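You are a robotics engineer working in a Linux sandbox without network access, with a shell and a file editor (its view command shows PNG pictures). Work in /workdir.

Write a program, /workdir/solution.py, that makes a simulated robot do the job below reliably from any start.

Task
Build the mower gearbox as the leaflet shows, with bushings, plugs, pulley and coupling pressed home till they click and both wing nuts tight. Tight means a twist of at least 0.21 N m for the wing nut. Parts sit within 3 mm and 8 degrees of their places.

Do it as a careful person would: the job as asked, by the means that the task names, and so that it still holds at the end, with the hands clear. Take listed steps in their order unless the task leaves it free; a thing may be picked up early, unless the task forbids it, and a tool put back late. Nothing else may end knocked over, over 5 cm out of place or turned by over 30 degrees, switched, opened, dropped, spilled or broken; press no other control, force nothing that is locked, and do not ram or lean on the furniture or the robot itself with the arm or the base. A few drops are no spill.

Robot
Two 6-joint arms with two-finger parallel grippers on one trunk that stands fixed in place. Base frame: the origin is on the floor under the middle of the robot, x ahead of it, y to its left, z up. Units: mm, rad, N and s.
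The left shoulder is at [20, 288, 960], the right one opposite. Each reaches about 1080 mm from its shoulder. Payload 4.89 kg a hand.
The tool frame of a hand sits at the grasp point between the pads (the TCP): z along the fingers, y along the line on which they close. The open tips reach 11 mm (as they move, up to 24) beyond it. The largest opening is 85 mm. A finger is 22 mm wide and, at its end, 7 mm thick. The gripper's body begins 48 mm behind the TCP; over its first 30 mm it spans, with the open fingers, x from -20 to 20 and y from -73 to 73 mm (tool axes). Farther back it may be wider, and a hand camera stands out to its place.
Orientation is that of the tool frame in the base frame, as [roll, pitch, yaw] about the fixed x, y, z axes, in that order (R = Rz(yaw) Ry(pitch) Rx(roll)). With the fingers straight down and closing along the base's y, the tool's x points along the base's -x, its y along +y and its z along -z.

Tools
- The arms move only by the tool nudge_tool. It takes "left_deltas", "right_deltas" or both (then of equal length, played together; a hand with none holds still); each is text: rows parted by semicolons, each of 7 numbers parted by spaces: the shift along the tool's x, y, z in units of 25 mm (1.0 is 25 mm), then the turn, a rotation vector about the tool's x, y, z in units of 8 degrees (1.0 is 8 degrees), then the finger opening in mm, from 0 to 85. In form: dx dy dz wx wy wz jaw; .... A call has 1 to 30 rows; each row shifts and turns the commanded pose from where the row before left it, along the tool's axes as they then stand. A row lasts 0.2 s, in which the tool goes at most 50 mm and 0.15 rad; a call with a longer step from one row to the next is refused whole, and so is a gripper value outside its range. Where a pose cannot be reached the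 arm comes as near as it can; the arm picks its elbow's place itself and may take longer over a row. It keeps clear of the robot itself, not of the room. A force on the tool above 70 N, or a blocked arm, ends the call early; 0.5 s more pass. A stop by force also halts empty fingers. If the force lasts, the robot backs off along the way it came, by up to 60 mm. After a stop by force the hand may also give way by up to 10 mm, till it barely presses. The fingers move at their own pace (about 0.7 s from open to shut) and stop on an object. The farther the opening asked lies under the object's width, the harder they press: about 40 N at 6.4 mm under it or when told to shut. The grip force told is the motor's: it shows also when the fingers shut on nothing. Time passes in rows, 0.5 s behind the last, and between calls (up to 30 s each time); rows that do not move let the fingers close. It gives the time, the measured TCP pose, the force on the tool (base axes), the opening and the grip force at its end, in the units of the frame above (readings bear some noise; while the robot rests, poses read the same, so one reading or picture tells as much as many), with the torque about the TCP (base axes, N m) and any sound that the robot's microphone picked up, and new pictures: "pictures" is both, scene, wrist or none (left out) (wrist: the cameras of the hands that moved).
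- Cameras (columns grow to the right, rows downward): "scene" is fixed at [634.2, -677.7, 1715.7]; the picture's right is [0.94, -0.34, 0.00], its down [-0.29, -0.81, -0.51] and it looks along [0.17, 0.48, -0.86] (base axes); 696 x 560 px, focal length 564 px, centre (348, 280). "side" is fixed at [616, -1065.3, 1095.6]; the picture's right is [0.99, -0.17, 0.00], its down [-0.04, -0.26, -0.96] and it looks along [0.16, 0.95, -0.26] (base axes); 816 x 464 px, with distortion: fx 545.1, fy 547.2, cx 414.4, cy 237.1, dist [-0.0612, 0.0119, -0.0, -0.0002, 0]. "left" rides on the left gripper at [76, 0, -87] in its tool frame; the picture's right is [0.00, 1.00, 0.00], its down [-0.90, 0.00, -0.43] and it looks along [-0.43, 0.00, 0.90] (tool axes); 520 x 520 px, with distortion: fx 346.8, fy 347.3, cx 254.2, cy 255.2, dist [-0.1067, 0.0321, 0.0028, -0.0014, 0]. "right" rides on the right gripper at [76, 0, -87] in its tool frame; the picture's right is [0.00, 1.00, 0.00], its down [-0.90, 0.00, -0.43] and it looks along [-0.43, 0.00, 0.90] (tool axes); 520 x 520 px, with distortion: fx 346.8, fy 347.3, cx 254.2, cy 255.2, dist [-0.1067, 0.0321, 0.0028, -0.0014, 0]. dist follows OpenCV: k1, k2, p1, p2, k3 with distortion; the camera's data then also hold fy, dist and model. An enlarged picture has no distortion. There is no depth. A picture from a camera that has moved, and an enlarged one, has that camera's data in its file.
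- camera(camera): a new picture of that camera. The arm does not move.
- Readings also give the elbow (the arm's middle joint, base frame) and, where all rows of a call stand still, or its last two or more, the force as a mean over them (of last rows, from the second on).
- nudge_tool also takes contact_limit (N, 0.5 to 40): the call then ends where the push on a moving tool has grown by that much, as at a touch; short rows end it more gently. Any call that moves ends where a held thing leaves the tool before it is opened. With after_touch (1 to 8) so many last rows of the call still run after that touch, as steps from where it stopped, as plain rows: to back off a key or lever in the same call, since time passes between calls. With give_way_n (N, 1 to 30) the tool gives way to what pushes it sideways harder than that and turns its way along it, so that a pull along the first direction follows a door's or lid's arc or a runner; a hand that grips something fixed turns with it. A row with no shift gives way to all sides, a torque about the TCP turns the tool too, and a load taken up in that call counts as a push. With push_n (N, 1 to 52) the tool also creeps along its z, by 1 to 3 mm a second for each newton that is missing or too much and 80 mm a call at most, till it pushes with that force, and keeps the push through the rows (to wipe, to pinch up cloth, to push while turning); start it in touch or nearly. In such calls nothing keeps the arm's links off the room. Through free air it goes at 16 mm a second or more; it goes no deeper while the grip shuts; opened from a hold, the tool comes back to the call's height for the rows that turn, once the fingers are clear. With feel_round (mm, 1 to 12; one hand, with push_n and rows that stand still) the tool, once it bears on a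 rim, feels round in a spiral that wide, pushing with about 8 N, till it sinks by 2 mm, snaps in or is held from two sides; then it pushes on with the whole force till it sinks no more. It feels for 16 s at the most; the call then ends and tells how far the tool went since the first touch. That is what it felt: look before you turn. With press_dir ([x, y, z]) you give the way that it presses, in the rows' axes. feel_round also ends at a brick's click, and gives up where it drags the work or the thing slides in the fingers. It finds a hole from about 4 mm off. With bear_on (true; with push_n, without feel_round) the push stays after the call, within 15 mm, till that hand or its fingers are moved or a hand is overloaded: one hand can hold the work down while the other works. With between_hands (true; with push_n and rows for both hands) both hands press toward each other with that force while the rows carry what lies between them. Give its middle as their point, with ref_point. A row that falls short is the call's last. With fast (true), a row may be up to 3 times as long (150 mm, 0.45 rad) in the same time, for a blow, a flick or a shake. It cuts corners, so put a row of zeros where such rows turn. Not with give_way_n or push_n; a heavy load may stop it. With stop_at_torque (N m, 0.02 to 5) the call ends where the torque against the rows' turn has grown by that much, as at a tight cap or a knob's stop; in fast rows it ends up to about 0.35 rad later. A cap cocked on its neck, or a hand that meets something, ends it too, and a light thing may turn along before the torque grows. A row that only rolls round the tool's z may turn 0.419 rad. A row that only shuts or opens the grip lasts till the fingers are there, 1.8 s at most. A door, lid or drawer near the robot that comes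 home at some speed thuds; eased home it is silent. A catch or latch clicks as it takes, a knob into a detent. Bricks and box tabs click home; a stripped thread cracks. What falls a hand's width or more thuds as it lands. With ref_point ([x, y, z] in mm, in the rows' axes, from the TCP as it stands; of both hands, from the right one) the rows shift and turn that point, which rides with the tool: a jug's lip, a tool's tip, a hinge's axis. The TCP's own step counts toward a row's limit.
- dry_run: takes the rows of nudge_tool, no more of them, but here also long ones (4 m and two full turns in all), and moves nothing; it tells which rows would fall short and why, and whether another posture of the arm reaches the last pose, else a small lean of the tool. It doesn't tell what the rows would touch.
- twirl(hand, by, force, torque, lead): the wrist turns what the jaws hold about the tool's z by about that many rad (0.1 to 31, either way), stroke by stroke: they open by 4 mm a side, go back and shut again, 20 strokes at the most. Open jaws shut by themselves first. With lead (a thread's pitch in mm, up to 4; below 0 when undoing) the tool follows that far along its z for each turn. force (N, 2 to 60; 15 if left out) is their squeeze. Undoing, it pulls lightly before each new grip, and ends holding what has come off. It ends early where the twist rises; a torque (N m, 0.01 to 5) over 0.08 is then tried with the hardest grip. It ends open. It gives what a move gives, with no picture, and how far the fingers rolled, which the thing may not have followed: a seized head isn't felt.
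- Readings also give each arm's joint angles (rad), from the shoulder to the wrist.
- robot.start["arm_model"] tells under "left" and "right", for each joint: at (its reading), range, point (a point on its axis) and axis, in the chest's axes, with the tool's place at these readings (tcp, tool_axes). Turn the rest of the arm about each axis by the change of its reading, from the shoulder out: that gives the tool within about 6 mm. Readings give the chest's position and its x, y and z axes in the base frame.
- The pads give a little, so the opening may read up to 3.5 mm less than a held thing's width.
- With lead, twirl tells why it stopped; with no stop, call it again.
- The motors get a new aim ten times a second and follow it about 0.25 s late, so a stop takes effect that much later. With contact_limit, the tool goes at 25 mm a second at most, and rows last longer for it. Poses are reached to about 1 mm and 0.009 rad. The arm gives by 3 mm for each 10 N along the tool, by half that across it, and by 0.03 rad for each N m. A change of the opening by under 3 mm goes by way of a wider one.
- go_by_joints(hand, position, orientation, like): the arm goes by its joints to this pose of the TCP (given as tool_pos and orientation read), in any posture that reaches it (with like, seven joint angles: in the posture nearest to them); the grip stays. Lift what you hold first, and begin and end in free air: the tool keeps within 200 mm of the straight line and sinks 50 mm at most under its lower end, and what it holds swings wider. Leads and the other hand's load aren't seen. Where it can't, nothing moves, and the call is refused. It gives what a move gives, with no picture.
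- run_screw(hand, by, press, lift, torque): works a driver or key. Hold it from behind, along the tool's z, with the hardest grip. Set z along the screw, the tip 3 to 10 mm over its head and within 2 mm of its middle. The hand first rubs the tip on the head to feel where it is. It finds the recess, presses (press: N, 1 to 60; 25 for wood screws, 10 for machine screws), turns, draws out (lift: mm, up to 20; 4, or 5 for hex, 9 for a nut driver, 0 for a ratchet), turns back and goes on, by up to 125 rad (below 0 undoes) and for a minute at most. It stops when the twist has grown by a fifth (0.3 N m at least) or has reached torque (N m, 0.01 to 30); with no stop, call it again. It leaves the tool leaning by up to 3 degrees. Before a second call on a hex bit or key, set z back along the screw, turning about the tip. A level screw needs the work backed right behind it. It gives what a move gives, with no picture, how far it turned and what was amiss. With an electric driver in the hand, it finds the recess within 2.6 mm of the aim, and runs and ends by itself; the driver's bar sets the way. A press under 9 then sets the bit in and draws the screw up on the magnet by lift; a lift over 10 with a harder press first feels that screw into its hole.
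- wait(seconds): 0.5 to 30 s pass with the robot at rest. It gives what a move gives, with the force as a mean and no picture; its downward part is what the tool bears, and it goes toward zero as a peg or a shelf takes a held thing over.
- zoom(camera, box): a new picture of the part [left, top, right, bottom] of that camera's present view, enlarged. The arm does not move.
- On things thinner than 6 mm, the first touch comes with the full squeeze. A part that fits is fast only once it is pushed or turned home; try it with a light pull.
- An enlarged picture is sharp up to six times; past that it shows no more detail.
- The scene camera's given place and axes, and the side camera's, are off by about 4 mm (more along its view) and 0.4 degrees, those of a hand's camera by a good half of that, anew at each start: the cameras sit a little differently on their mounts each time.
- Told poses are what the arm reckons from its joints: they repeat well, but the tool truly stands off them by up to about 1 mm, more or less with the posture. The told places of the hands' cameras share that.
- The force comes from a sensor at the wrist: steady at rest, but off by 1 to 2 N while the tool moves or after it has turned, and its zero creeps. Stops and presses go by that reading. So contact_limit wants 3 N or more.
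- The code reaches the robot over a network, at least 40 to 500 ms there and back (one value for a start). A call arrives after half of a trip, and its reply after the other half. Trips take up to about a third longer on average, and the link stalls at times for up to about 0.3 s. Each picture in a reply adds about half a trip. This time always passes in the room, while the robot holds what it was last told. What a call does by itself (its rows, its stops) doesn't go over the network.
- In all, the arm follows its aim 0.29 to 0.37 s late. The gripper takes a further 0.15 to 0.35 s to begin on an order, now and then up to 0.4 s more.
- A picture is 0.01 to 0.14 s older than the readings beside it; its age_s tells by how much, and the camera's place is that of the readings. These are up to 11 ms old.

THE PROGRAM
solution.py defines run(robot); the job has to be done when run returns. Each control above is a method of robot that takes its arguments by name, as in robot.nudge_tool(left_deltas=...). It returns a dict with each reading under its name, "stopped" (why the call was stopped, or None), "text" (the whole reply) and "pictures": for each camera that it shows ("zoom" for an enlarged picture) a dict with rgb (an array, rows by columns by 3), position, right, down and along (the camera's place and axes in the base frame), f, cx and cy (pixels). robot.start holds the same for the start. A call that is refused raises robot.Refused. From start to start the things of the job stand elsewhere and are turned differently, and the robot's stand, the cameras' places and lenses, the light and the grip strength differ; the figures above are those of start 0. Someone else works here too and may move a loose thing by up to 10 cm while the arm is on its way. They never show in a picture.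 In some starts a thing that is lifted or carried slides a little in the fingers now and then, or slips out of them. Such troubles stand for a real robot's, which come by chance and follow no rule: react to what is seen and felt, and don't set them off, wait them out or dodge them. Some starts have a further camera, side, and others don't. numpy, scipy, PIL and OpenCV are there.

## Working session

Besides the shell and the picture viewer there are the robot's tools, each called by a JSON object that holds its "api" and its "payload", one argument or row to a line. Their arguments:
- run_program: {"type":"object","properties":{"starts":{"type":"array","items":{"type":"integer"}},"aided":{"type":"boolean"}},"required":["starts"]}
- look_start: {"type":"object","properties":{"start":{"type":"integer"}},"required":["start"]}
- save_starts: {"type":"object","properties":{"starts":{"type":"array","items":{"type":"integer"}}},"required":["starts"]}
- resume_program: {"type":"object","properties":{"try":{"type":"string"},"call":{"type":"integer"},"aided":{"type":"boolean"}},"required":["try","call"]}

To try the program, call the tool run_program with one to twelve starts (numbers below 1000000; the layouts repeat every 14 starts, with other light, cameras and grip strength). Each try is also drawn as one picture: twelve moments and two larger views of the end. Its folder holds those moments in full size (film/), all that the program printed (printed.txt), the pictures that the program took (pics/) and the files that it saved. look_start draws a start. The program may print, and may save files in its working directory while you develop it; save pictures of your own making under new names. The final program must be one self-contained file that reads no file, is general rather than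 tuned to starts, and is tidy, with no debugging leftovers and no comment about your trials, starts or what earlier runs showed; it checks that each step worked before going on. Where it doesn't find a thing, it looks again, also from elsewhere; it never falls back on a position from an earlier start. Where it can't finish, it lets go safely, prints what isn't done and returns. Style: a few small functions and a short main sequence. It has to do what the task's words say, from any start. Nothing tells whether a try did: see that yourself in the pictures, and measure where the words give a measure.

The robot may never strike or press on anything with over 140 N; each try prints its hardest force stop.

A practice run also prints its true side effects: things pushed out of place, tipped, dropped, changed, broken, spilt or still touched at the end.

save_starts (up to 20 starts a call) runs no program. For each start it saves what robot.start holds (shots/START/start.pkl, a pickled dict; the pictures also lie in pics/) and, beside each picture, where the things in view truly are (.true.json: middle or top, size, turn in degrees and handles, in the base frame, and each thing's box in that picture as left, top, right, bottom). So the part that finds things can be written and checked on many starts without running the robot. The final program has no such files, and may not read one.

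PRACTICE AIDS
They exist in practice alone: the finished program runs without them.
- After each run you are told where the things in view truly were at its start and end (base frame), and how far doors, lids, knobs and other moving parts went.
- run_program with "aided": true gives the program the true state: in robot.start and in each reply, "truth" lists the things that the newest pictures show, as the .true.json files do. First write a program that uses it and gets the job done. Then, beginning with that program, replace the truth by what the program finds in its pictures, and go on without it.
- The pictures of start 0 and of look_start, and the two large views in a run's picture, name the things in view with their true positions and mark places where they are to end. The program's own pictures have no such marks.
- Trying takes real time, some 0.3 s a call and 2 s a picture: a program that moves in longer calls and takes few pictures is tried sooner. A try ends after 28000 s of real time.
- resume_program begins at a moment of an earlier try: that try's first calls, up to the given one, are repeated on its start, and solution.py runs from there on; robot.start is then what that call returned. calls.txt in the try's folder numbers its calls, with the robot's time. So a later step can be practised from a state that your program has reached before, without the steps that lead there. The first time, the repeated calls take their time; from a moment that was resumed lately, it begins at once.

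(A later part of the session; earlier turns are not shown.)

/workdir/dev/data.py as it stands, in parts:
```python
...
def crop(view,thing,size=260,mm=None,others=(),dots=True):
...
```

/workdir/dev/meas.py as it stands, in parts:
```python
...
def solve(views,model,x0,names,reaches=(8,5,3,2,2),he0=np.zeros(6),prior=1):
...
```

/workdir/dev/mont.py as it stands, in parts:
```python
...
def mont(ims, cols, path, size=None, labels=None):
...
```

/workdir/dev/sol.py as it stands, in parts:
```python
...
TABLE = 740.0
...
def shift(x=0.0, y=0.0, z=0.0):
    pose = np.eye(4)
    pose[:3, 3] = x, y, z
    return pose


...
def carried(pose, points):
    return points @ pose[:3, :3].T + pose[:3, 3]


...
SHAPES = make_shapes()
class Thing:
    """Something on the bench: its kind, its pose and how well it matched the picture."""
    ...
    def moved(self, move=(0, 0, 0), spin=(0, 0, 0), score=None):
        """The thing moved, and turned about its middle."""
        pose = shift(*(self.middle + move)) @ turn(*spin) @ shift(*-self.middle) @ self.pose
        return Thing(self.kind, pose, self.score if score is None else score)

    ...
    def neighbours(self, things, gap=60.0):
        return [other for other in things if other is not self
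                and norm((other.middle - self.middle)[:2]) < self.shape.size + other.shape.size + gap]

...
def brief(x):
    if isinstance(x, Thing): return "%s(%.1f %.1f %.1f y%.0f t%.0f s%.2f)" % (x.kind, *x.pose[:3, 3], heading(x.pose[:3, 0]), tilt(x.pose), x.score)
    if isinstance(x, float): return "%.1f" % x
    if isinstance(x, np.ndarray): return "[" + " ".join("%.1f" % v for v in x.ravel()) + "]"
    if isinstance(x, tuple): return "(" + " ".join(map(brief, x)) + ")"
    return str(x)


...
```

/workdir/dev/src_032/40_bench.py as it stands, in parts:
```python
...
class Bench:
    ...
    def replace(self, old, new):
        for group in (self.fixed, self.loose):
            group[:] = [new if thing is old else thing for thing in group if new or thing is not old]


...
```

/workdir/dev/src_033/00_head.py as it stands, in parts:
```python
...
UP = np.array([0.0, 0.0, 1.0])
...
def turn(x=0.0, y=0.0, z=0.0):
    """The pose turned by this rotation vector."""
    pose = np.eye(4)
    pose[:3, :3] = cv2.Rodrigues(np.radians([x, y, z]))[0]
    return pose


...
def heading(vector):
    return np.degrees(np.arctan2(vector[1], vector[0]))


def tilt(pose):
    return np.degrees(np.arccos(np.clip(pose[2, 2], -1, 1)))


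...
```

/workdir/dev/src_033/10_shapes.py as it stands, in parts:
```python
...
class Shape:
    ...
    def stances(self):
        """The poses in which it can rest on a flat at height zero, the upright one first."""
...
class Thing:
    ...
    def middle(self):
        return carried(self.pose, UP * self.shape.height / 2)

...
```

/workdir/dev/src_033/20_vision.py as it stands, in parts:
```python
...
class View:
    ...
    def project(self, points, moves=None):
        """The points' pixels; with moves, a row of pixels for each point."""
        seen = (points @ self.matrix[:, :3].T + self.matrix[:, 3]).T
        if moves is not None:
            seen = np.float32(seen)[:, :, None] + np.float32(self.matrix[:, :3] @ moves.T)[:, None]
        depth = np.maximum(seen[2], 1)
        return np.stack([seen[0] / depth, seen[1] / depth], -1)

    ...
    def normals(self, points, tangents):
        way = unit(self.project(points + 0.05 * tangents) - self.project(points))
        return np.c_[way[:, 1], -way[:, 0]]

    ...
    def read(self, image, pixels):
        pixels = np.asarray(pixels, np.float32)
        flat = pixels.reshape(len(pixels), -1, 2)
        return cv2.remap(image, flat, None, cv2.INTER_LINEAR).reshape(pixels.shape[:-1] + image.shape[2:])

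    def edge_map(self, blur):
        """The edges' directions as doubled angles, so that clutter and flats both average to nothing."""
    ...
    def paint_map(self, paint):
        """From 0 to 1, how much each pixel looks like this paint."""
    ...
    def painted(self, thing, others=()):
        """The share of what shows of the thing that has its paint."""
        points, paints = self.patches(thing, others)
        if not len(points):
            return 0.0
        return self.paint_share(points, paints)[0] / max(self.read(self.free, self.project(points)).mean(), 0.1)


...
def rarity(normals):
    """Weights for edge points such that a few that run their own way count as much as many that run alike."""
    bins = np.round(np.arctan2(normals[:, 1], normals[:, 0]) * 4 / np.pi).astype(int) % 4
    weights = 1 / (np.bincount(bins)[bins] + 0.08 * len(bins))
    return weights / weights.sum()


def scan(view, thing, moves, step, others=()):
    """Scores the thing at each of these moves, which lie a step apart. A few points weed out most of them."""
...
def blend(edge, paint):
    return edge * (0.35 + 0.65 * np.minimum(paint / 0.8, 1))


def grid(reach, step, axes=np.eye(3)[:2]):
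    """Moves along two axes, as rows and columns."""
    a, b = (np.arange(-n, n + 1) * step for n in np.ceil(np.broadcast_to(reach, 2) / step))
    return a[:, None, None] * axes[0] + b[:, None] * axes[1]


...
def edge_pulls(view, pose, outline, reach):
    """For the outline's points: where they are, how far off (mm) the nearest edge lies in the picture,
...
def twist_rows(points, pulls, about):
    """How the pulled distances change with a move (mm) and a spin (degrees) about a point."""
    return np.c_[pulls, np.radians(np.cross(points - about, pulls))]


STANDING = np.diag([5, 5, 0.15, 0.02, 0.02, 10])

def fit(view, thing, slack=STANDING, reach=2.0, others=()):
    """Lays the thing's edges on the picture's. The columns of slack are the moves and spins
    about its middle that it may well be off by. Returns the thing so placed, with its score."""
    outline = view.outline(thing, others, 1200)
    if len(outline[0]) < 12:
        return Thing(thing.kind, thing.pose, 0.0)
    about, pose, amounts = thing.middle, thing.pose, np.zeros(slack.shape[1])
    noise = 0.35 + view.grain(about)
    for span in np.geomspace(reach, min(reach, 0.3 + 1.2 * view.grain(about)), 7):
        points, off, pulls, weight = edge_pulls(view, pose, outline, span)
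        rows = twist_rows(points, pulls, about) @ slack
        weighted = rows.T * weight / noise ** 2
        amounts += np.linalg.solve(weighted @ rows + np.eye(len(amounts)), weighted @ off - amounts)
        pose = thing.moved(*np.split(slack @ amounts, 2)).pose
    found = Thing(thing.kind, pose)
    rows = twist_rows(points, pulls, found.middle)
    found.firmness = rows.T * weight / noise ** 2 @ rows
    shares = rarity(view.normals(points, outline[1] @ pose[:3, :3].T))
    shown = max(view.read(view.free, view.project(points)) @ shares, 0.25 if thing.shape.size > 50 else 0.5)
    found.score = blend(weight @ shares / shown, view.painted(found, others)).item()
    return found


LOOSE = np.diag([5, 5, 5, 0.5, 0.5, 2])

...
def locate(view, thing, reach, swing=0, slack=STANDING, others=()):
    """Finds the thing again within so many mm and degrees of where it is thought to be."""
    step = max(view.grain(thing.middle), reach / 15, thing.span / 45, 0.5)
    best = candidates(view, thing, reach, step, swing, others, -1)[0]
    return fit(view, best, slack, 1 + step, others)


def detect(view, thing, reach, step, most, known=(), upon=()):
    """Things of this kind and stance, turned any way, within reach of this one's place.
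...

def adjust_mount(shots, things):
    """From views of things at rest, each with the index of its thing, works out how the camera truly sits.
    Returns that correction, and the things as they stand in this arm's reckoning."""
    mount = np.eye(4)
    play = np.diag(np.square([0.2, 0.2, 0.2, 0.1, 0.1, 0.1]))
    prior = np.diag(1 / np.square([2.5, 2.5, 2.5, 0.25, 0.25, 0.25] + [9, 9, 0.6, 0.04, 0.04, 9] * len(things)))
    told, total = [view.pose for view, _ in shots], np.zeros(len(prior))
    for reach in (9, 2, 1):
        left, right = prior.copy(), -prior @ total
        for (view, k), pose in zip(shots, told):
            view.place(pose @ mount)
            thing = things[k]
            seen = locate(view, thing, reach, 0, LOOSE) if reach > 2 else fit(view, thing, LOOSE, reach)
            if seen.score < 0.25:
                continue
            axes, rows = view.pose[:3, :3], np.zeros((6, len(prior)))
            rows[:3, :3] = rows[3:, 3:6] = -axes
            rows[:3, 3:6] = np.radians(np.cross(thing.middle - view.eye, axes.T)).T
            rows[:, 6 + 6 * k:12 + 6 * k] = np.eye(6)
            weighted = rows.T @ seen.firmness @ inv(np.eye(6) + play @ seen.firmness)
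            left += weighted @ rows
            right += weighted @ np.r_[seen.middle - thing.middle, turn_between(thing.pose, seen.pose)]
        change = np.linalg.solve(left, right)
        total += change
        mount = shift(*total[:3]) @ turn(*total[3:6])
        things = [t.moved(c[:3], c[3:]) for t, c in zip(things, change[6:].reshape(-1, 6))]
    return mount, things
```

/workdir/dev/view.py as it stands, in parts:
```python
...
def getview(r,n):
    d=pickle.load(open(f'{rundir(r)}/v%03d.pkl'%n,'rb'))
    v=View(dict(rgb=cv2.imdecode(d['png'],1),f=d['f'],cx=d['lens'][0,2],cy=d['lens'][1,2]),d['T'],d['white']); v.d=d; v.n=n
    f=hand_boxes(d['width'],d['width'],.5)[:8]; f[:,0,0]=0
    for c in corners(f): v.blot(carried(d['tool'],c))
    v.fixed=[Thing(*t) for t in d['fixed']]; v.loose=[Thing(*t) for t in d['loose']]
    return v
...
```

```bash
cd /workdir/dev; cat src/60_work.py
```

```text
# ---------------------------------------------------------------- handling

def twists(thing, pivot, moves, spins):
    """Slack for fit(): these moves, and these spins about the pivot."""
    swung = [np.r_[np.cross(np.radians(spin), thing.middle - pivot), spin] for spin in spins]
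    return np.array([np.r_[move, 0, 0, 0] for move in moves] + swung).T


def round_about(thing, margin):
    return (thing.points()[:, None] + margin * np.vstack([np.eye(3), -np.eye(3)])).reshape(-1, 3)


def look_closely(bench, plan, thing):
    """Takes the open hand over the thing. Returns the thing as it shows from there, or None if it is gone."""
    bench.hover(plan.arm, plan.grip, plan.width + 2 * plan.spare, 40)
    view = plan.arm.look(round_about(thing, 16))
    swing = thing.period / 2 if thing.period <= 90 else np.degrees(6 / max(thing.span, 15))
    slack = STANDING if thing.period < 360 else np.c_[np.diag([5, 5, 0.3, 1, 1, 10]), np.r_[0, 0, 0, 10 * thing.pose[:3, 2]]]
    found = locate(view, thing, 12, swing, slack, thing.neighbours(bench.things))
    say("close", found, found.middle - thing.middle, show=(view, found))  # dev
    if found.score < SEEN - 0.05:
        bench.forget(thing)
        return None
    bench.loose[bench.loose.index(thing)] = found
    bench.last_seen.pop(thing.kind, None)
    return found


def pick(plan):
    """Goes down from over the part and grips it. Returns whether it is held."""
    arm = plan.arm
    on_the_table = headroom(plan.grip, hand_boxes(plan.width, plan.width, 0), np.zeros((1, 3))) < 1
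    arm.go(shift(z=arm.pose[2, 3] - plan.grip[2, 3]) @ plan.grip)
    arm.go(shift(z=-1.2 * on_the_table) @ plan.grip, 5.0, contact_limit=10)
    if arm.pose[2, 3] < plan.grip[2, 3] + 2.5:
        arm.grip(0)
    say("picked", arm.width, plan.width, (arm.pose - plan.grip)[:3, 3])  # dev
    if arm.jaw == 0 and 3 < arm.width < plan.width + 7:
        across = arm.pose[:3, 1]
        arm.hold(plan.part.moved(across * (across @ (arm.pose - plan.grip)[:3, 3])))
        return True
    arm.grip(min(max(plan.width, arm.width) + 2 * plan.spare, 85))
    arm.rise(50)
    return False


def best_guess(view, guesses, moves, doubt=0.0, others=()):
    """Of all these things at all these moves, the one that matches best, less the doubt about each."""
    scores = np.array([scan(view, guess, moves, 0.8, others) for guess in guesses]) - doubt
    k, m = np.unravel_index(scores.argmax(), scores.shape)
    return guesses[k].moved(moves[m])


def see_held(arm, view, others=(), height_known=False):
    """Measures how the part lies in the fingers. It may have slid along the pads or turned on them."""
    part, across = arm.load, arm.pose[:3, 1]
    pivot, axis, ahead = carried(arm.pose, UP * 18), part.pose[:3, 2], np.cross(across, UP)
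    toothed = 0 < part.shape.symmetry <= 90
    rolls = np.arange(-0.5, 0.5, 1 / 30 if part.kind == "gear" else 1 / 6) * part.shape.symmetry if toothed else [0]

    def settle(guess, rise, swing):
        slack = twists(guess, pivot, (1.2 * ahead, 0.7 * across, rise * UP), (swing * across, 0.7 * ahead, 5 * axis))
        return fit(view, guess, slack, 1.5, others)

    moves = grid(1.6, 0.8, (ahead, across)).reshape(-1, 3)
    rolled = best_guess(view, [part.moved(spin=roll * axis) for roll in rolls], moves, 0.02 * norm(moves, axis=1), others)
    steady = settle(rolled, 0.3, 1.5)
    angles, moves = np.arange(-16, 17, 2), grid((8, 0 if height_known else 16), 0.8, (ahead, UP)).reshape(-1, 3)
    swung = [Thing(part.kind, shift(*pivot) @ turn(*angle * across) @ shift(*-pivot) @ rolled.pose) for angle in angles]
    doubt = 0.008 * np.abs(angles)[:, None] + 0.015 * np.abs(moves @ ahead) + 0.004 * np.abs(moves[:, 2])
    slid = settle(best_guess(view, swung, moves, doubt, others), 0.3 if height_known else 3, 2)
    found = slid if slid.score > steady.score + 0.04 else steady
    say("SLID" if found is slid else "held", "steady %.2f" % steady.score, steady.middle - part.middle, "tilt %.1f" % tilt(steady.pose),  # dev
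        "slid %.2f" % slid.score, slid.middle - part.middle, "tilt %.1f" % tilt(slid.pose), show=(view, found))  # dev
    if found.score > 0.25:
        arm.hold(found)


def stood_at(part, foot, yaw=None, period=360):
    """The part's pose upright on this foot, turned to the yaw (give or take periods) if one is given."""
    lean = np.cross(part.pose[:3, 2], UP)
    pose = turn(*unit(lean) * tilt(part.pose)) @ shift(*-part.pose[:3, 3]) @ part.pose
    spin = 0 if yaw is None else wrapped(yaw - heading(pose[:3, 0]), period)
    return shift(*foot) @ turn(z=spin) @ pose


def set_down(bench, arm, goal, drop):
    """Puts the held part on the table; the goal is the hand's pose for that."""
    bench.travel(arm, shift(z=14) @ goal)
    see_held(arm, arm.look(round_about(arm.load, 10)))
    if tilt(arm.load.pose) < 25:
        arm.carry(stood_at(arm.load, arm.load.pose[:3, 3]))
    arm.sink(arm.load.points()[:, 2].min() - TABLE - drop, 5, 2.0)
    part = arm.load
    bench.loose.append(part.moved(UP * (TABLE - part.points()[:, 2].min())))
    bench.ghosts.clear()
    say("set down", part)  # dev
    arm.let_go()


def empty_hand(bench):
    """Sets down what the hand may still hold, on a free spot, and lifts it clear."""
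    arm = bench.busy
    if arm.held:
        arm.grip(0)
        lean, tops, boxes = yaw_and_lean(arm.pose)[1], bench.tops(), hand_boxes(arm.width, arm.width + 8, 2)
        goals = [goal for spot in free_spots(bench, arm.load)
                 for goal in end_poses(arm.load, arm.pose, lean, Target(spot, 0, None, 0, 0))]
        set_down(bench, arm, max(goals, key=lambda goal: (arm.reaches(goal, 60), min(headroom(goal, boxes, tops), 0))), -1)
    arm.rise(np.clip(TABLE + 180 - arm.pose[2, 3], 0, 60))


def is_over(arm, pose):
    return norm((arm.pose - pose)[:2, 3]) < 13 and norm(turn_between(arm.pose, pose)) < 14


def fetch(bench, kind, seat):
    """Gets a part of this kind into a hand that can put it on the seat. Returns the plan for that."""
    for _ in range(14):
        if bench.missing(kind):
            search(bench, kind)
        parts = [thing for thing in bench.loose if thing.kind == kind]
        if not parts:
            raise Trouble(f"no {kind} was found")
        thing = min(parts, key=lambda part: norm(part.middle - seat.point))
        thing = look_closely(bench, plan_for(bench, thing, seat), thing)
        plan = thing and plan_for(bench, thing, seat)
        if not plan or not is_over(plan.arm, plan.grip):
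            continue
        if not pick(plan):
            bench.forget(thing)
            continue
        bench.loose.remove(thing)
        if plan.target is seat:
            return plan
        set_down(bench, plan.arm, plan.goal, plan.drop)
    raise Trouble(f"the {kind} could not be picked up")


# ---------------------------------------------------------------- assembly

# A seat lies so far along the base from its middle (away from the yellow label), so far across, so high.
Step = namedtuple("Step", "kind along across height")
H1, H2, H3, H4 = (hole[0, 3] for hole in HOLES)
COVER = Step("cover", 0, 0, 41.5)
STEPS = [*(Step("bushing", hole, 0, 16) for hole in (H1, H2, H3, H4)),
         Step("pinion", H1, 0, 16), Step("pin", H2, 0, 16), Step("pin", H3, 0, 16),
         Step("gear", H2, 0, 37), Step("spacer", H3, 0, 37),
         Step("gear", H3, 0, 48),
         Step("spacer", H2, 0, 58), Step("output", H4, 0, 16),
         Step("gasket", 0, 0, 40), COVER,
         Step("nut", 0, -STUD, 75.5), Step("nut", 0, STUD, 75.5),
         Step("plug", H2, 0, 83.5), Step("plug", H3, 0, 83.5), Step("pulley", H1, 0, 79.3), Step("coupling", H4, 0, 79.3)]
SEATED = 2.2
LIGHT_PRESS = 7.0
TIGHT = 0.42  # N m at the wrist: twice what the leaflet asks, as the sensor's zero creeps


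def frame_of(bench, step):
    """The thing whose holes or studs set the step's seat."""
    base = bench.fixtures["base"]
    if COVER not in bench.built or step.kind in ("cover", "nut"):
        return base
    cover = bench.built[COVER]
    return Thing("cover", stood_at(cover, np.r_[cover.pose[:2, 3], TABLE + COVER.height], heading(base.pose[:3, 0])))


def seat_in(frame, step):
    seat = frame.pose @ shift(step.along, step.across)
    seat[2, 3] = TABLE + step.height
    return seat


def height_over_seat(part, step):
    return part.pose[2, 3] - TABLE - step.height


def wanted_yaw(bench, step, seat):
    """The yaw that the part must have, and its period; a wheel's teeth must fall between its mate's."""
    if step.kind in ("gasket", "cover"):
        return heading(seat[:3, 0]), 180
    if step.kind in ("gear", "output"):
        mate = [thing for thing in bench.fixed if thing.kind in ("pinion", "gear")][-1]
        way = heading(seat[:3, 3] - mate.middle)
        return way + 180 - 18 * (heading(mate.pose[:3, 0]) - way) / 30, 18
    return None, 360


def align(bench, arm, step, height_known=False):
    """Brings the held part down to just over its seat's mouth, looking at both together on the way."""
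    frame, mouth = frame_of(bench, step), TABLE + HANDLING[step.kind].mouth
    near = [thing for thing in frame.neighbours(bench.built.values(), 0) if thing.kind != frame.kind]
    for gap in (8, 4.5, 2):
        foot = np.r_[seat_in(frame, step)[:2, 3], min(mouth, TABLE + 75)]
        view = arm.look(np.vstack([round_about(arm.load, 8), square(foot, 28)]))
        see_held(arm, view, arm.load.neighbours(bench.fixed, 0), height_known)
        seen = fit(view, frame, np.diag([0.6, 0.6, 0.02, 0.001, 0.001, 0.1]), 1.5, [arm.load] + near)
        seat = seat_in(seen, step)
        goal = stood_at(arm.load, np.r_[seat[:2, 3], mouth + gap], *wanted_yaw(bench, step, seat))
        say("align", "frame %.2f" % seen.score, seen.middle - frame.middle, "move", (goal - arm.load.pose)[:3, 3], turn_between(arm.load.pose, goal), show=(view, seen))  # dev
        arm.carry(goal)


def insert(bench, plan, step):
    """Lowers the held part into its seat. Where it sticks, each touch lets it centre itself a little;
    then it feels round, and then it is drawn back and aimed anew. Teeth on teeth are turned apart."""
    arm, how = plan.arm, HANDLING[step.kind]
    mouth = how.mouth - step.height
    bench.travel(arm, shift(z=mouth + 14) @ plan.goal)
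    align(bench, arm, step)
    for attempt in range(15):
        arm.sink(height_over_seat(arm.load, step) - plan.drop, 7)
        over = height_over_seat(arm.load, step)
        say("sunk", over, arm.force)  # dev
        if over < how.high:
            return
        if step.kind in ("gear", "output") and over < 14:
            arm.rise(2.5)
            arm.carry(arm.load.moved(spin=UP * 3.5 * (attempt % 7 + 1) * (-1) ** attempt).pose)
        elif attempt % 5 == 2:
            arm.send([[0] * 6 + [arm.jaw]] * 3, push_n=7, feel_round=3, press_dir=list(-arm.pose[2, :3]))
        elif attempt % 5 == 3:
            at_mouth = abs(over - mouth) < 6
            if at_mouth:
                arm.hold(arm.load.moved(UP * (mouth - 0.5 - over)))
            arm.rise(mouth + 12 - height_over_seat(arm.load, step))
            align(bench, arm, step, at_mouth)
    raise Mishap(f"the {step.kind} does not go in")


def place(bench, step):
    """Fetches the step's part and leaves it on its seat."""
    how, seat = HANDLING[step.kind], seat_in(frame_of(bench, step), step)
    facings = heading(seat[:3, 0]) + np.array([0, 180]) if step.kind in ("gasket", "cover") else None
    plan = fetch(bench, step.kind, Target(seat[:3, 3], 0, facings, how.low, how.high))
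    insert(bench, plan, step)
    bench.built[step] = Thing(step.kind, stood_at(plan.arm.load, seat[:3, 3]))
    plan.arm.let_go()


def see_on_seat(bench, step, view):
    """How high, and turned which way, the step's part shows over its seat in this view."""
    part = bench.built[step]
    others = part.neighbours(bench.fixed, 0)
    part = part.moved(-UP * height_over_seat(part, step))
    period = part.period if part.period < 180 or part.kind == "nut" else 0
    turns = [part.moved(spin=UP * yaw) for yaw in np.arange(-period / 2, period / 2 + 0.1, 3)]
    moves = np.arange(-1.5, HANDLING[step.kind].mouth - step.height + 2, 0.75)[:, None] * UP
    guess = best_guess(view, turns, moves, 0.004 * np.minimum(moves[:, 2], 20), others)
    found = fit(view, guess, np.diag([0.1, 0.1, 2, 0.2, 0.2, 3]), 1.5, others)
    say("inspect", found, found.middle - part.middle, show=(view, found))  # dev
    return found


def inspect(bench, step, within):
    """Whether the step's part shows within this height of its seat; if it does not, other sides are looked from."""
    arm, part = bench.busy, bench.built[step]
    top = carried(part.pose, UP * part.shape.height)
    arm.rise(max(0, top[2] + 42 - arm.pose[2, 3]))
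    first = arm.look(np.vstack([part.points() - 4 * UP, part.points() + 14 * UP, square(top, 20)]))
    best = Thing(step.kind, part.pose, 0.0)
    for view in itertools.chain([first], (look_at(bench, top, 200, part.shape.size + 25, yaw) for yaw in (0, 60))):
        seen = see_on_seat(bench, step, view) if view else best
        if seen.score > max(0.3, best.score - 0.1):
            bench.built[step] = best = seen
            if height_over_seat(seen, step) < within:
                return True
    if not best.score:
        bench.last_seen[step.kind] = bench.built.pop(step).middle
        raise Mishap(f"the {step.kind} is not on its seat")
    return False


def over_top(bench, top, gap):
    """An arm and a pose in which its fingertips, this far apart, rest on the point and have room."""
    tops = bench.tops()
    tops = tops[norm(tops[:, :2] - top[:2], axis=1) > 26]
    arms = sorted(bench.arms, key=lambda arm: arm is not bench.busy)
    for lean, arm, more in itertools.product((0, 8, 16, 24), arms, (0, 30, -30, 60, -60, 90, -90, 135, -135, 180)):
        pose = shift(*top) @ down(yaw_and_lean(arm.pose)[0] + more, lean) @ shift(-PAD * (lean > 0), 0, -tip_depth(gap))
        if arm.reaches(pose, 60) and headroom(pose, hand_boxes(gap, gap, 2), tops) > 2:
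            return arm, pose
    raise Trouble("the fingers cannot get there to press")


def press(bench, step, force):
    """Presses on the step's part with the fingertips, again as long as it gives."""
    part, gap = bench.built[step], HANDLING[step.kind].gap
    high = height_over_seat(part, step)
    arm, pose = over_top(bench, carried(part.pose, UP * (part.shape.height - high)), gap)
    bench.hover(arm, shift(z=high) @ pose, gap, 10)
    arm.go(shift(z=high + 4) @ pose, 5.0, contact_limit=6)
    for _ in range(4):
        before = arm.pose[2, 3]
        arm.go(shift(z=-2 - force / 1.75) @ pose, 2.0, contact_limit=force)
        say("pressed", step.kind, force, (arm.pose - pose)[:3, 3], arm.force, bench.sounds["snap"] - bench.sounds["pop"])  # dev
        if not pose[2, 3] + 1.5 < arm.pose[2, 3] < before - 0.5:
            break
    arm.rise(45)


def all_clicked(bench):
    """Whether as many parts have snapped in, less those that have popped out, as are meant to."""
    return bench.sounds["snap"] - bench.sounds["pop"] >= sum(HANDLING[step.kind].press > 0 for step in bench.built)


def press_home(bench, step):
    """Presses the step's part until it clicks, and lightly on each hole's stack while something has popped out."""
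    stacks = {other.along: other for other in bench.built if other.kind not in ("pin", "gasket", "cover", "nut")}
    covered = ("gear", "spacer") if COVER in bench.built else ()
    for harder in (1, 1.3, 1.6):
        if HANDLING[step.kind].press:
            press(bench, step, harder * HANDLING[step.kind].press)
        for other in sorted(stacks.values(), key=lambda other: abs(other.along - step.along)):
            if other.kind not in covered and not all_clicked(bench):
                press(bench, other, harder * LIGHT_PRESS)
        if all_clicked(bench):
            return


def turn_nut(arm):
    """Turns the gripped nut by half a turn or until it is tight. Returns the angle, and whether it is."""
    start, zero = arm.bearing(arm.pose)[3], arm.torque[2]
    if not arm.roll(min(180, arm.posture(arm.pose)[2] + 150), 15.1, stop_at_torque=0.2, push_n=2):
        for count in range(12):
            if arm.torque[2] - zero > TIGHT or count > 3 and arm.torque[2] - zero < 0.15 or arm.posture(arm.pose)[2] < -168:
                break
            arm.roll(4, 5)
    angle, twist = start - arm.bearing(arm.pose)[3], arm.torque[2] - zero
    say("stroke", angle, "twist %.2f" % twist, arm.force)  # dev
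    return angle, twist > TIGHT


def tighten(bench, step):
    """Runs the wing nut down its stud, grip by grip, until it is tight."""
    for stroke in range(26):
        nut = bench.built[step]
        poses = [shift(*nut.pose[:3, 3] + UP * (2.5 + tip_depth(14))) @ down(heading(nut.pose[:3, 0]) + half) for half in (0, 180)]
        arm = max(bench.arms, key=lambda arm: arm.posture(poses[0])[0])
        pose = max(poses, key=lambda pose: (arm.reaches(pose), arm.posture(pose)[2]))
        if stroke == 0:
            bench.hover(arm, pose, 24, 21)
        else:
            arm.rise(21)
            arm.roll(arm.bearing(arm.pose)[3] - arm.bearing(pose)[3], 23)
            arm.go(shift(z=21) @ pose)
        arm.go(pose, 12.0)
        arm.grip(0)
        if abs(arm.width - 14) > 3:
            arm.grip(24)
            raise Mishap("the wing nut was not gripped")
        angle, tight = turn_nut(arm)
        foot = nut.pose[:3, 3] - UP * np.clip(height_over_seat(nut, step), 0, angle / 360)
        bench.built[step] = Thing("nut", stood_at(nut, foot, yaw_and_lean(arm.pose)[0]))
        arm.grip(24)
        if tight:
            return
    raise Mishap("the wing nut does not get tight")


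def make_fast(bench, step):
    """Tightens or presses the placed part as it needs, and checks it. One that stays high is to be taken again."""
    if step.kind == "nut":
        if inspect(bench, step, 10):
            tighten(bench, step)
    elif HANDLING[step.kind].press:
        inspect(bench, step, 25)
        press_home(bench, step)
    elif step.kind != "gasket" and not inspect(bench, step, SEATED):
        press(bench, step, LIGHT_PRESS)
    if not inspect(bench, step, SEATED):
        bench.loose.append(bench.built.pop(step))
        raise Mishap(f"the {step.kind} does not go down on its seat")
    bench.built[step] = bench.built[step].moved(-UP * height_over_seat(bench.built[step], step))
    if not all_clicked(bench) and not HANDLING[step.kind].press:
        press_home(bench, step)
    if not all_clicked(bench):
        raise Trouble("a pressed part does not click home")


def note_loss(bench, step, part):
    """A part that has left the fingers right over its seat may well be on it; else it has to be searched for."""
    seat = seat_in(frame_of(bench, step), step)
    bench.ghosts.clear()
    bench.last_seen[part.kind] = part.middle
    if norm((part.pose - seat)[:2, 3]) < 4:
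        bench.built[step] = Thing(part.kind, stood_at(part, seat[:3, 3]))


def install(bench, step):
    """Does one step of the leaflet, and does it over where it goes wrong."""
    say("STEP", step.kind)  # dev
    for attempt in range(8):
        try:
            if attempt:
                empty_hand(bench)
            if step not in bench.built:
                place(bench, step)
            return make_fast(bench, step)
        except Lost as lost:
            say("LOST", lost.part)  # dev
            note_loss(bench, step, lost.part)
        except Mishap as mishap:
            print(f"Trying again: {mishap}.")
    raise Trouble(f"the {step.kind} could not be seated")


def stand_clear(bench):
    """Leaves the hands empty and away from the table."""
    with contextlib.suppress(Lost):
        empty_hand(bench)
    bench.travel(bench.busy, bench.busy.home, 85)


def run(robot):
    bench, to_do = Bench(robot), list(STEPS)
    dev_start(bench)  # dev
    try:
        survey(bench)
        dev_survey(bench)  # dev
        while to_do:
            install(bench, to_do[0])
            dev_after(bench, to_do[0])  # dev
            del to_do[0]
    except (Trouble, robot.Refused) as trouble:
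        print(f"Stopped: {trouble}. Not done: {', '.join(step.kind for step in to_do)}.")
    dev_end(bench)  # dev
    with contextlib.suppress(Trouble, robot.Refused):
        stand_clear(bench)
```

```bash
cd /workdir/dev; export OMP_NUM_THREADS=1 OPENBLAS_NUM_THREADS=1; cat view.py; grep -n "LOST" -A22 ../runs/033_start208/printed.txt | cut -c1-200 | head -60; python3 view.py 033_start208 61-66 3 520 x
```

```text
# view.py RUN tag|a-b [cols] [size]: overlays of logged fits
import sys,glob
from data import *
def rundir(r): return glob.glob(f'/workdir/runs/{r}*')[0]
def getview(r,n):
    d=pickle.load(open(f'{rundir(r)}/v%03d.pkl'%n,'rb'))
    v=View(dict(rgb=cv2.imdecode(d['png'],1),f=d['f'],cx=d['lens'][0,2],cy=d['lens'][1,2]),d['T'],d['white']); v.d=d; v.n=n
    f=hand_boxes(d['width'],d['width'],.5)[:8]; f[:,0,0]=0
    for c in corners(f): v.blot(carried(d['tool'],c))
    v.fixed=[Thing(*t) for t in d['fixed']]; v.loose=[Thing(*t) for t in d['loose']]
    return v
def shown(r):
    out=[]
    try:
        f=open(rundir(r)+'/shown.pkl','rb')
        while 1: out.append(pickle.load(f))
    except (EOFError,FileNotFoundError): return out
if __name__=='__main__':
    r,sel=sys.argv[1:3]; S=shown(r)
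    if sel[0].isdigit():
        ns=[n for p in sel.split(',') for n in (range(int(p.split('-')[0]),int(p.split('-')[-1])+1))]
    else: ns=sorted({s[1] for s in S if s[0]==sel})
    ims=[];lab=[]
    for n in ns:
        v=getview(r,n); im=v.rgb.copy(); l=f'{n}'
        for s,col in zip([s for s in S if s[1]==n],((255,0,255),(0,255,255),(0,255,0))):
            t=Thing(s[2],s[3]); l+=f' {s[0]} {s[4]:.2f}'
            if len(sys.argv)>5: continue
            for u in v.project(carried(t.pose,v.outline(t,[o for o in t.neighbours(v.fixed,0) if norm(o.middle-t.middle)>3 or o.kind!=t.kind] if s[0]!='held' else ())[0])):
                if abs(u).max()<2000: cv2.circle(im,(int(u[0]*8),int(u[1]*8)),9,col,-1,cv2.LINE_AA,3)
        im[v.free==0]=im[v.free==0]//2+40
        ims.append(im[::-1,::-1].copy()); lab.append(l)
    mont(ims,int(sys.argv[3]) if len(sys.argv)>3 else 4,'/workdir/pics/m.png',int(sys.argv[4]) if len(sys.argv)>4 else 400,lab)
80: 411 LOST pinion(782.9 6.8 797.3 y6 t0 s1.00) 
81- 413 search pinion [782.9 6.8 838.8] 
82- 439 stock pinion(820.7 -106.7 772.9 y1 t104 s0.38) 
83- 439 plan pinion(820.7 -106.7 772.9 y1 t104 s0.38) left [-179.4 -40.0] [-105.0 64.0] (10.0 4.0 -1) seat 
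84- 448 close pinion(811.9 -113.1 773.5 y8 t105 s0.24) [-8.5 -9.8 -0.0] v64
85- 448 search pinion [782.9 6.8 838.8] 
86- 526 stock pinion(1053.1 -26.0 780.8 y-108 t104 s0.38) 
87-Stopped: no hand can take the pinion. Not done: pinion, pin, pin, gear, spacer, gear, spacer, output, gasket, cover, nut, nut, plug, plug, pulley, coupling.
88- 526 END {'heard': 4, 'snap': 4} cpu 153 rss 228 
```

View /workdir/pics/m.png

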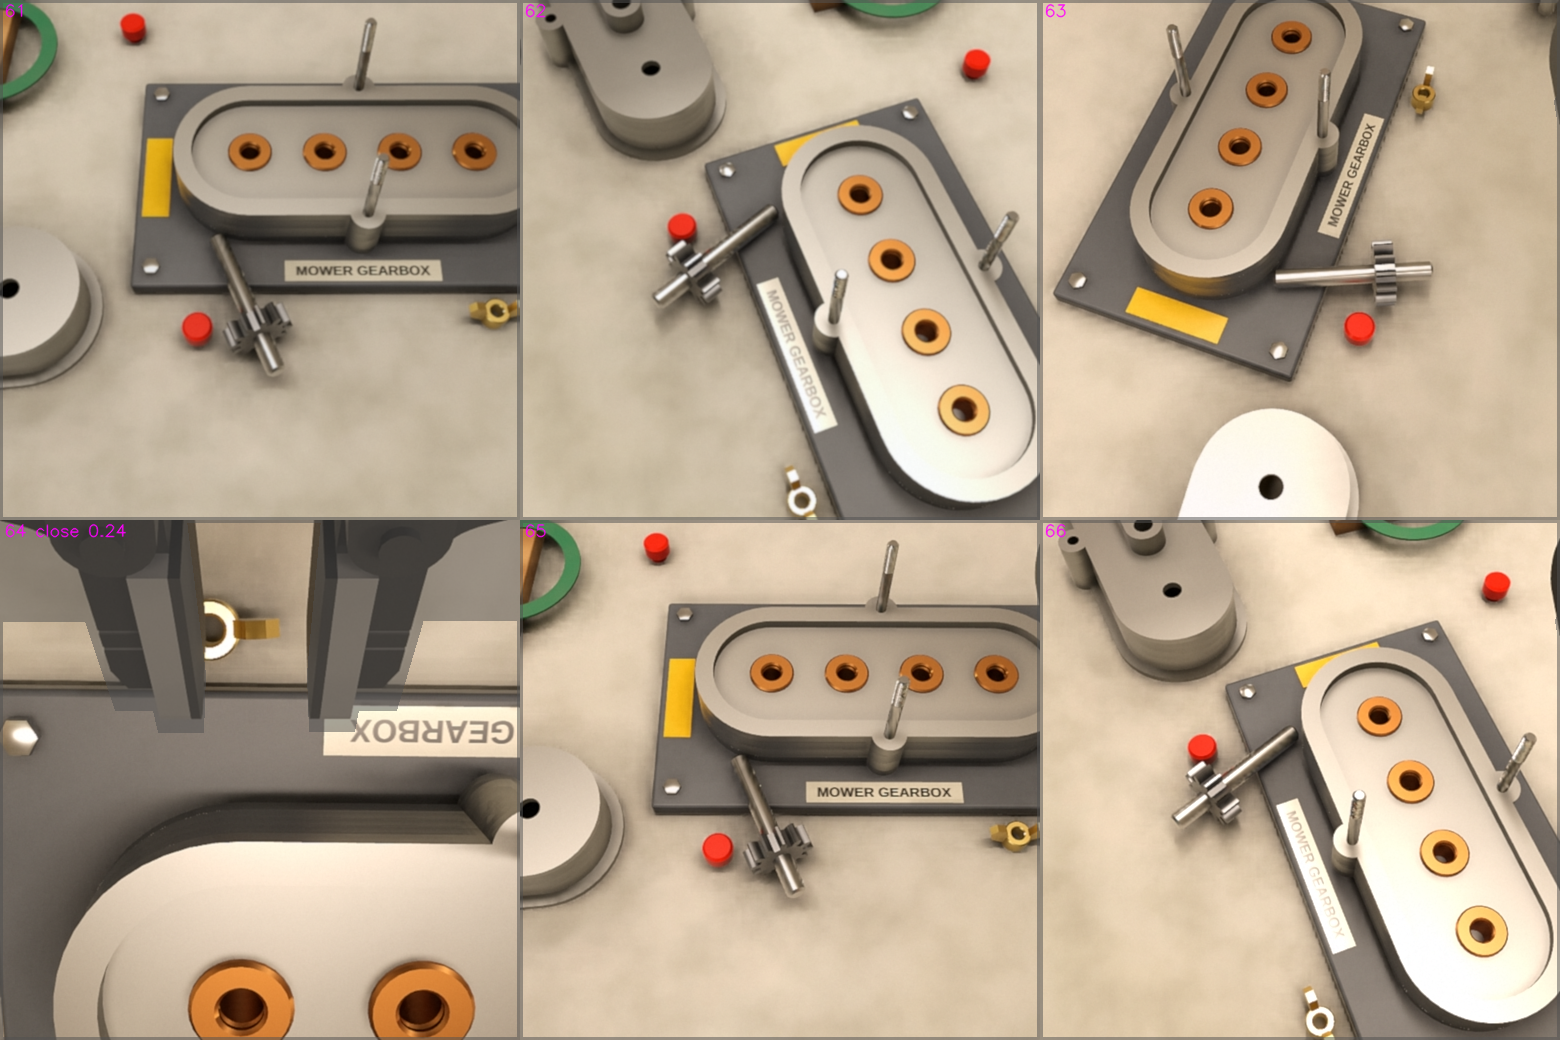

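```bash
cd /workdir/dev; python3 - <<'E'
import re
p='src/20_vision.py'; s=open(p).read()
a=s.index('def fit(view'); b=s.index('LOOSE = np.diag')
s=s[:a]+'''def fit(views, thing, slack=STANDING, reach=2.0, others=()):
    """Lays the thing's edges on the pictures'. The columns of slack are the moves and spins about its middle
    that it may well be off by. Returns the thing so placed, with its score in the two views that show it best."""
    outlines = {view: view.outline(thing, others, 1200) for view in views}
    outlines = {view: outline for view, outline in outlines.items() if len(outline[0]) >= 12}
    if not outlines:
        return Thing(thing.kind, thing.pose, 0.0)
    about, pose, amounts = thing.middle, thing.pose, np.zeros(slack.shape[1])
    grain = views[0].grain(about)
    for span in np.geomspace(reach, min(reach, 0.3 + 1.2 * abs(grain)), 7):
        edges = [edge_pulls(view, pose, outline, span) for view, outline in outlines.items()]
        points, off, pulls, weight = map(np.concatenate, zip(*edges))
        weight = weight / (0.35 + grain) ** 2
        rows = twist_rows(points, pulls, about) @ slack
        amounts += np.linalg.solve(rows.T * weight @ rows + np.eye(len(amounts)), rows.T * weight @ off - amounts)
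        pose = thing.moved(*np.split(slack @ amounts, 2)).pose
    found, scores = Thing(thing.kind, pose), [0.0] * (len(views) - len(outlines))
    rows = twist_rows(points, pulls, found.middle)
    found.firmness = rows.T * weight @ rows
    for (view, outline), (points, _, _, weight) in zip(outlines.items(), edges):
        shares = rarity(view.normals(points, outline[1] @ pose[:3, :3].T))
        shown = max(view.read(view.free, view.project(points)) @ shares, 0.25 if thing.shape.size > 50 else 0.5)
        scores.append(blend(weight @ shares / shown, view.painted(found, others)).item())
    found.score = np.mean(sorted(scores)[-2:])
    return found


'''+s[b:]
s=s.replace('fit(view, best','fit([view], best').replace('fit(view, thing, LOOSE','fit([view], thing, LOOSE')
s=s.replace('''def adjust_mount(''','''def fit_freely(views, thing, others):
    """Moves and tilts the thing, in ever finer steps, to where it matches all views best."""
    cube = np.array(list(itertools.product((0, -1, 1, -2, 2, -3, 3), repeat=3)))
    for step in (4, 2, 1):
        spins = np.diag(np.degrees(step / np.array([thing.shape.size, thing.shape.size, thing.shape.radius])))
        spins = spins[:3 if thing.shape.symmetry else 2]
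        for _ in range(8):
            guesses = [thing.moved(spin=thing.pose[:3, :3] @ spin) for spin in (np.zeros(3), *spins, *-spins)]
            scores = np.array([sum(scan(view, guess, step * cube, step, others) for view in views) for guess in guesses])
            k, m = np.unravel_index(scores.argmax(), scores.shape)
            thing = guesses[k].moved(step * cube[m])
            if k == 0:
                break
    return fit(views, thing, np.diag([2, 2, 2, 4, 4, 4]), 1.5, others)


def adjust_mount(''')
open(p,'w').write(s)
p='src/60_work.py'; s=open(p).read()
s=s.replace('fit(view, ','fit([view], ')
open(p,'w').write(s)
E
grep -n "fit(" src/*.py | cut -c1-140; cat src/[0-9]*.py > sol.py; cat data.py | head -30
cat > t10.py <<'E'
import sys,time
from view import *
r,kind=sys.argv[1:3]; ns=[int(x) for x in sys.argv[3].split(',')]
V=[getview(r,n) for n in ns]; v=V[0]
axis=v.pose[:3,2]; cell=None
c=np.linalg.solve(v.lens,[260,260,1]); d=v.pose[:3,:3]@c; cell=v.eye+d*(TABLE-v.eye[2])/d[2]; print('cell',cell)
known=v.fixed+v.loose; upon=[t for t in v.fixed if t.kind!='leaflet']
G=[]
t0=time.process_time()
for v in V:
    g=[x for st in SHAPES[kind].stances for x in detect(v,Thing(kind,shift(*cell)@st),135,2.2,3,known,upon)]
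    g.sort(key=lambda t:-t.score); print(v.n,*[brief(x)+brief(x.middle) for x in g[:4]]); G+=g[:3]
print('cpu',time.process_time()-t0)
out=[]
for g in G:
    t0=time.process_time()
    o=g.neighbours(known,20); a=fit(V,g,STANDING,2,o); f=fit_freely(V,g,o); out.append(f)
    print(brief(g),'->',brief(a),'->',brief(f),brief(f.middle),'%.1f'%(time.process_time()-t0))
b=max(out,key=lambda t:t.score); ims=[]
for v in V:
    im=v.rgb.copy()
    for u in v.project(carried(b.pose,v.outline(b,b.neighbours(known,20))[0])):
        if abs(u).max()<2000: cv2.circle(im,(int(u[0]*8),int(u[1]*8)),6,(255,0,255),-1,cv2.LINE_AA,3)
    ims.append(im[::-1,::-1].copy())
mont(ims,3,'/workdir/pics/m.png',520,[str(n) for n in ns])
E
export OMP_NUM_THREADS=1 OPENBLAS_NUM_THREADS=1; python3 t10.py 033_start208 pinion 61,62,63
```

```text
src/20_vision.py:212:def fit(views, thing, slack=STANDING, reach=2.0, others=()):
src/20_vision.py:266:    return fit([view], best, slack, 1 + step, others)
src/20_vision.py:291:    return fit(views, thing, np.diag([2, 2, 2, 4, 4, 4]), 1.5, others)
src/20_vision.py:306:            seen = locate(view, thing, reach, 0, LOOSE) if reach > 2 else fit([view], thing, LOOSE, reach)
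src/60_work.py:5:    """Slack for fit(): these moves, and these spins about the pivot."""
src/60_work.py:64:        return fit([view], guess, slack, 1.5, others)
src/60_work.py:198:        seen = fit([view], frame, np.diag([0.6, 0.6, 0.02, 0.001, 0.001, 0.1]), 1.5, [arm.load] + near)
src/60_work.py:251:    found = fit([view], guess, np.diag([0.1, 0.1, 2, 0.2, 0.2, 3]), 1.5, others)
import pickle,glob,numpy as np,cv2
from sol import *
from mont import mont
np.set_printoptions(precision=2,suppress=True,linewidth=200)
NAMES={'pinion shaft':'pinion','output gear shaft':'output','axle pin':'pin','double gear':'gear','spacer ring':'spacer','fiber gasket':'gasket','gearbox cover':'cover','flanged bushing':'bushing','wing nut':'nut','grease plug':'plug'}
def campose(P):
    T=np.eye(4); T[:3,:3]=np.array([P['right'],P['down'],P['along']]).T; T[:3,3]=P['position']; return T
def load(s):
    D=pickle.load(open(glob.glob(f'/workdir/runs/0[23][90]_start{s}/data.pkl')[0],'rb'))
    for v in D['views']:
        v['P']['rgb']=cv2.imdecode(v['P']['rgb'],1); v['T']=campose(v['P'])
    tr={}
    for v in D['views']:
        for t in v['truth']: tr[(t['name'],*t['centre'])]=t
    D['things']=[truth_thing(t) for t in tr.values() if t['name'] in NAMES]
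    return D
def truth_thing(t):
    return Thing(NAMES[t['name']],shift(*t['centre'][:2],t['foot_top_z'][0])@turn(z=t['yaw']))
def draw(view,things,k=1,others=(),col=(255,0,255)):
    im=cv2.resize(view.rgb,None,fx=k,fy=k,interpolation=cv2.INTER_CUBIC)
    for t in things:
        for u in view.project(carried(t.pose,view.outline(t,others)[0])):
            if abs(u).max()<2000: cv2.circle(im,(int(((u[0]+.5)*k-.5)*8),int(((u[1]+.5)*k-.5)*8)),7,col,-1,cv2.LINE_AA,3)
    return im
def crop(view,thing,size=260,mm=None,others=(),dots=True):
    g=view.grain(thing.middle); mm=mm or 1.15*np.hypot(2*thing.shape.radius,thing.shape.height)
    k=size/(mm/g); c=view.project(thing.middle)
    M=np.array([[-k,0,size/2+k*c[0]],[0,-k,size/2+k*c[1]]])
    im=cv2.warpAffine(view.rgb,M,(size,size),flags=cv2.INTER_CUBIC)
    if dots:
cell [781.16   6.08 740.  ]
61 pinion(760.7 -4.7 764.5 y-80 t104 s0.20)[753.4 34.9 754.5] pinion(800.9 83.7 804.9 y90 t104 s0.16)[800.9 43.5 794.9] pinion(914.5 156.8 764.5 y74 t104 s0.15)[903.5 118.1 754.5] pinion(718.2 23.2 740.0 y10 t0 s0.14)[718.2 23.2 781.5]
62 pinion(821.1 7.4 772.9 y-2 t104 s0.30)[780.9 8.9 762.9] pinion(821.6 13.5 772.9 y-6 t104 s0.26)[781.6 17.6 762.9] pinion(883.6 -105.5 800.5 y0 t104 s0.22)[843.4 -105.7 790.4] pinion(741.7 -127.1 740.0 y-0 t0 s0.21)[741.7 -127.1 781.5]
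63 pinion(820.7 -107.0 772.9 y0 t104 s0.38)[780.4 -107.4 762.9] pinion(882.2 -80.0 801.5 y0 t104 s0.25)[841.9 -80.1 791.5] pinion(774.6 -51.0 748.4 y7 t0 s0.16)[774.6 -51.0 789.9] pinion(818.6 144.9 764.5 y5 t104 s0.13)[778.5 141.1 754.5]
cpu 12.248860921
pinion(760.7 -4.7 764.5 y-80 t104 s0.20) -> pinion(761.4 -4.2 764.4 y-79 t104 s0.16) -> pinion(775.5 -0.7 758.4 y-82 t105 s0.18) [768.6 38.9 747.9] 5.0
pinion(800.9 83.7 804.9 y90 t104 s0.16) -> pinion(800.7 83.7 804.9 y90 t104 s0.12) -> pinion(802.1 85.0 788.7 y85 t120 s0.19) [799.3 49.3 767.7] 7.7
pinion(914.5 156.8 764.5 y74 t104 s0.15) -> pinion(913.9 156.9 764.5 y75 t104 s0.13) -> pinion(914.7 151.3 769.7 y73 t107 s0.15) [903.3 113.2 757.9] 2.6
pinion(821.1 7.4 772.9 y-2 t104 s0.30) -> pinion(821.0 6.9 772.9 y-3 t104 s0.27) -> pinion(815.3 10.1 767.7 y5 t113 s0.24) [777.1 8.8 751.6] 8.1
pinion(821.6 13.5 772.9 y-6 t104 s0.26) -> pinion(821.4 12.5 772.9 y-7 t104 s0.22) -> pinion(822.4 13.2 755.6 y-25 t97 s0.24) [782.6 23.7 750.8] 5.9
pinion(883.6 -105.5 800.5 y0 t104 s0.22) -> pinion(883.7 -105.4 800.4 y0 t104 s0.22) -> pinion(894.7 -84.6 772.4 y-45 t106 s0.40) [854.8 -84.5 760.9] 5.3
pinion(820.7 -107.0 772.9 y0 t104 s0.38) -> pinion(821.0 -105.2 772.9 y2 t104 s0.26) -> pinion(820.5 -105.1 774.0 y-45 t104 s0.25) [780.2 -105.6 764.1] 2.4
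pinion(882.2 -80.0 801.5 y0 t104 s0.25) -> pinion(882.4 -79.9 801.6 y-0 t104 s0.23) -> pinion(893.9 -84.5 774.1 y-8 t106 s0.40) [854.1 -84.0 762.5] 10.2
pinion(774.6 -51.0 748.4 y7 t0 s0.16) -> pinion(774.3 -51.4 748.4 y5 t0 s0.13) -> pinion(773.7 -48.2 736.5 y12 t16 s0.21) [767.0 -39.1 776.5] 5.3
```

```bash
cd /workdir/dev; cat > t11.py <<'E'
import sys,time
from view import *
V=[getview('033_start208',n) for n in (61,62,63)]; v=V[0]
known=v.fixed+v.loose
print([ '%.0f'%tilt(s) for s in SHAPES['pinion'].stances], v.white)
g=Thing('pinion',turn(z=20)@turn(y=92)); g=g.moved(np.array([750,13,757])-g.middle)
o=g.neighbours(known,20)
f=fit_freely(V,g,o); print(brief(f),brief(f.middle),heading(f.pose[:3,2]))
for v in V: print(fit([v],f,STANDING*.1,1.5,o).score, v.painted(f,o), scan(v,f,np.zeros((1,3)),2.2), scan(v,f,np.zeros((1,3)),1))
for st in SHAPES['pinion'].stances[1:]:
  for roll in (0,15):
    t=Thing('pinion',turn(z=heading(f.pose[:3,2]))@st@turn(z=roll)); t=t.moved(np.r_[f.middle[:2],t.middle[2]+TABLE]-t.middle)
    print(brief(t),[ '%.2f'%max(scan(v,t.moved(spin=UP*y),grid(10,2.2).reshape(-1,3),2.2).max() for y in (-6,-3,0,3,6)) for v in V])
ims=[crop(v,f,400,others=o) for v in V]
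for v in V:
    c=v.project(f.middle).astype(int); r=90
    e=v.edge_map(3); m=np.dstack([v.paint_map('grey'),v.paint_map('steel'),norm(e,axis=2)])
    ims.append((np.clip(m,0,1)*255).astype(np.uint8)[max(c[1]-r,0):c[1]+r,max(0,c[0]-r):c[0]+r][::-1,::-1].copy())
mont(ims,3,'/workdir/pics/m.png',400,['']*6)
E
export OMP_NUM_THREADS=1 OPENBLAS_NUM_THREADS=1; python3 t11.py
```

```text
['0', '104'] [221. 206. 181.]
pinion(708.4 0.9 754.5 y159 t97 s0.31) [747.1 15.3 749.6] 20.40994123851962
0.22634612336302617 0.9918133 [0.22] [0.22]
0.2724441523820943 0.96981966 [0.15] [0.16]
0.33387257266452824 0.99797904 [0.22] [0.2]
pinion(709.3 1.2 764.5 y-160 t104 s1.00) ['0.17', '0.14', '0.19']
pinion(709.3 1.2 764.5 y152 t104 s1.00) ['0.13', '0.14', '0.18']
```

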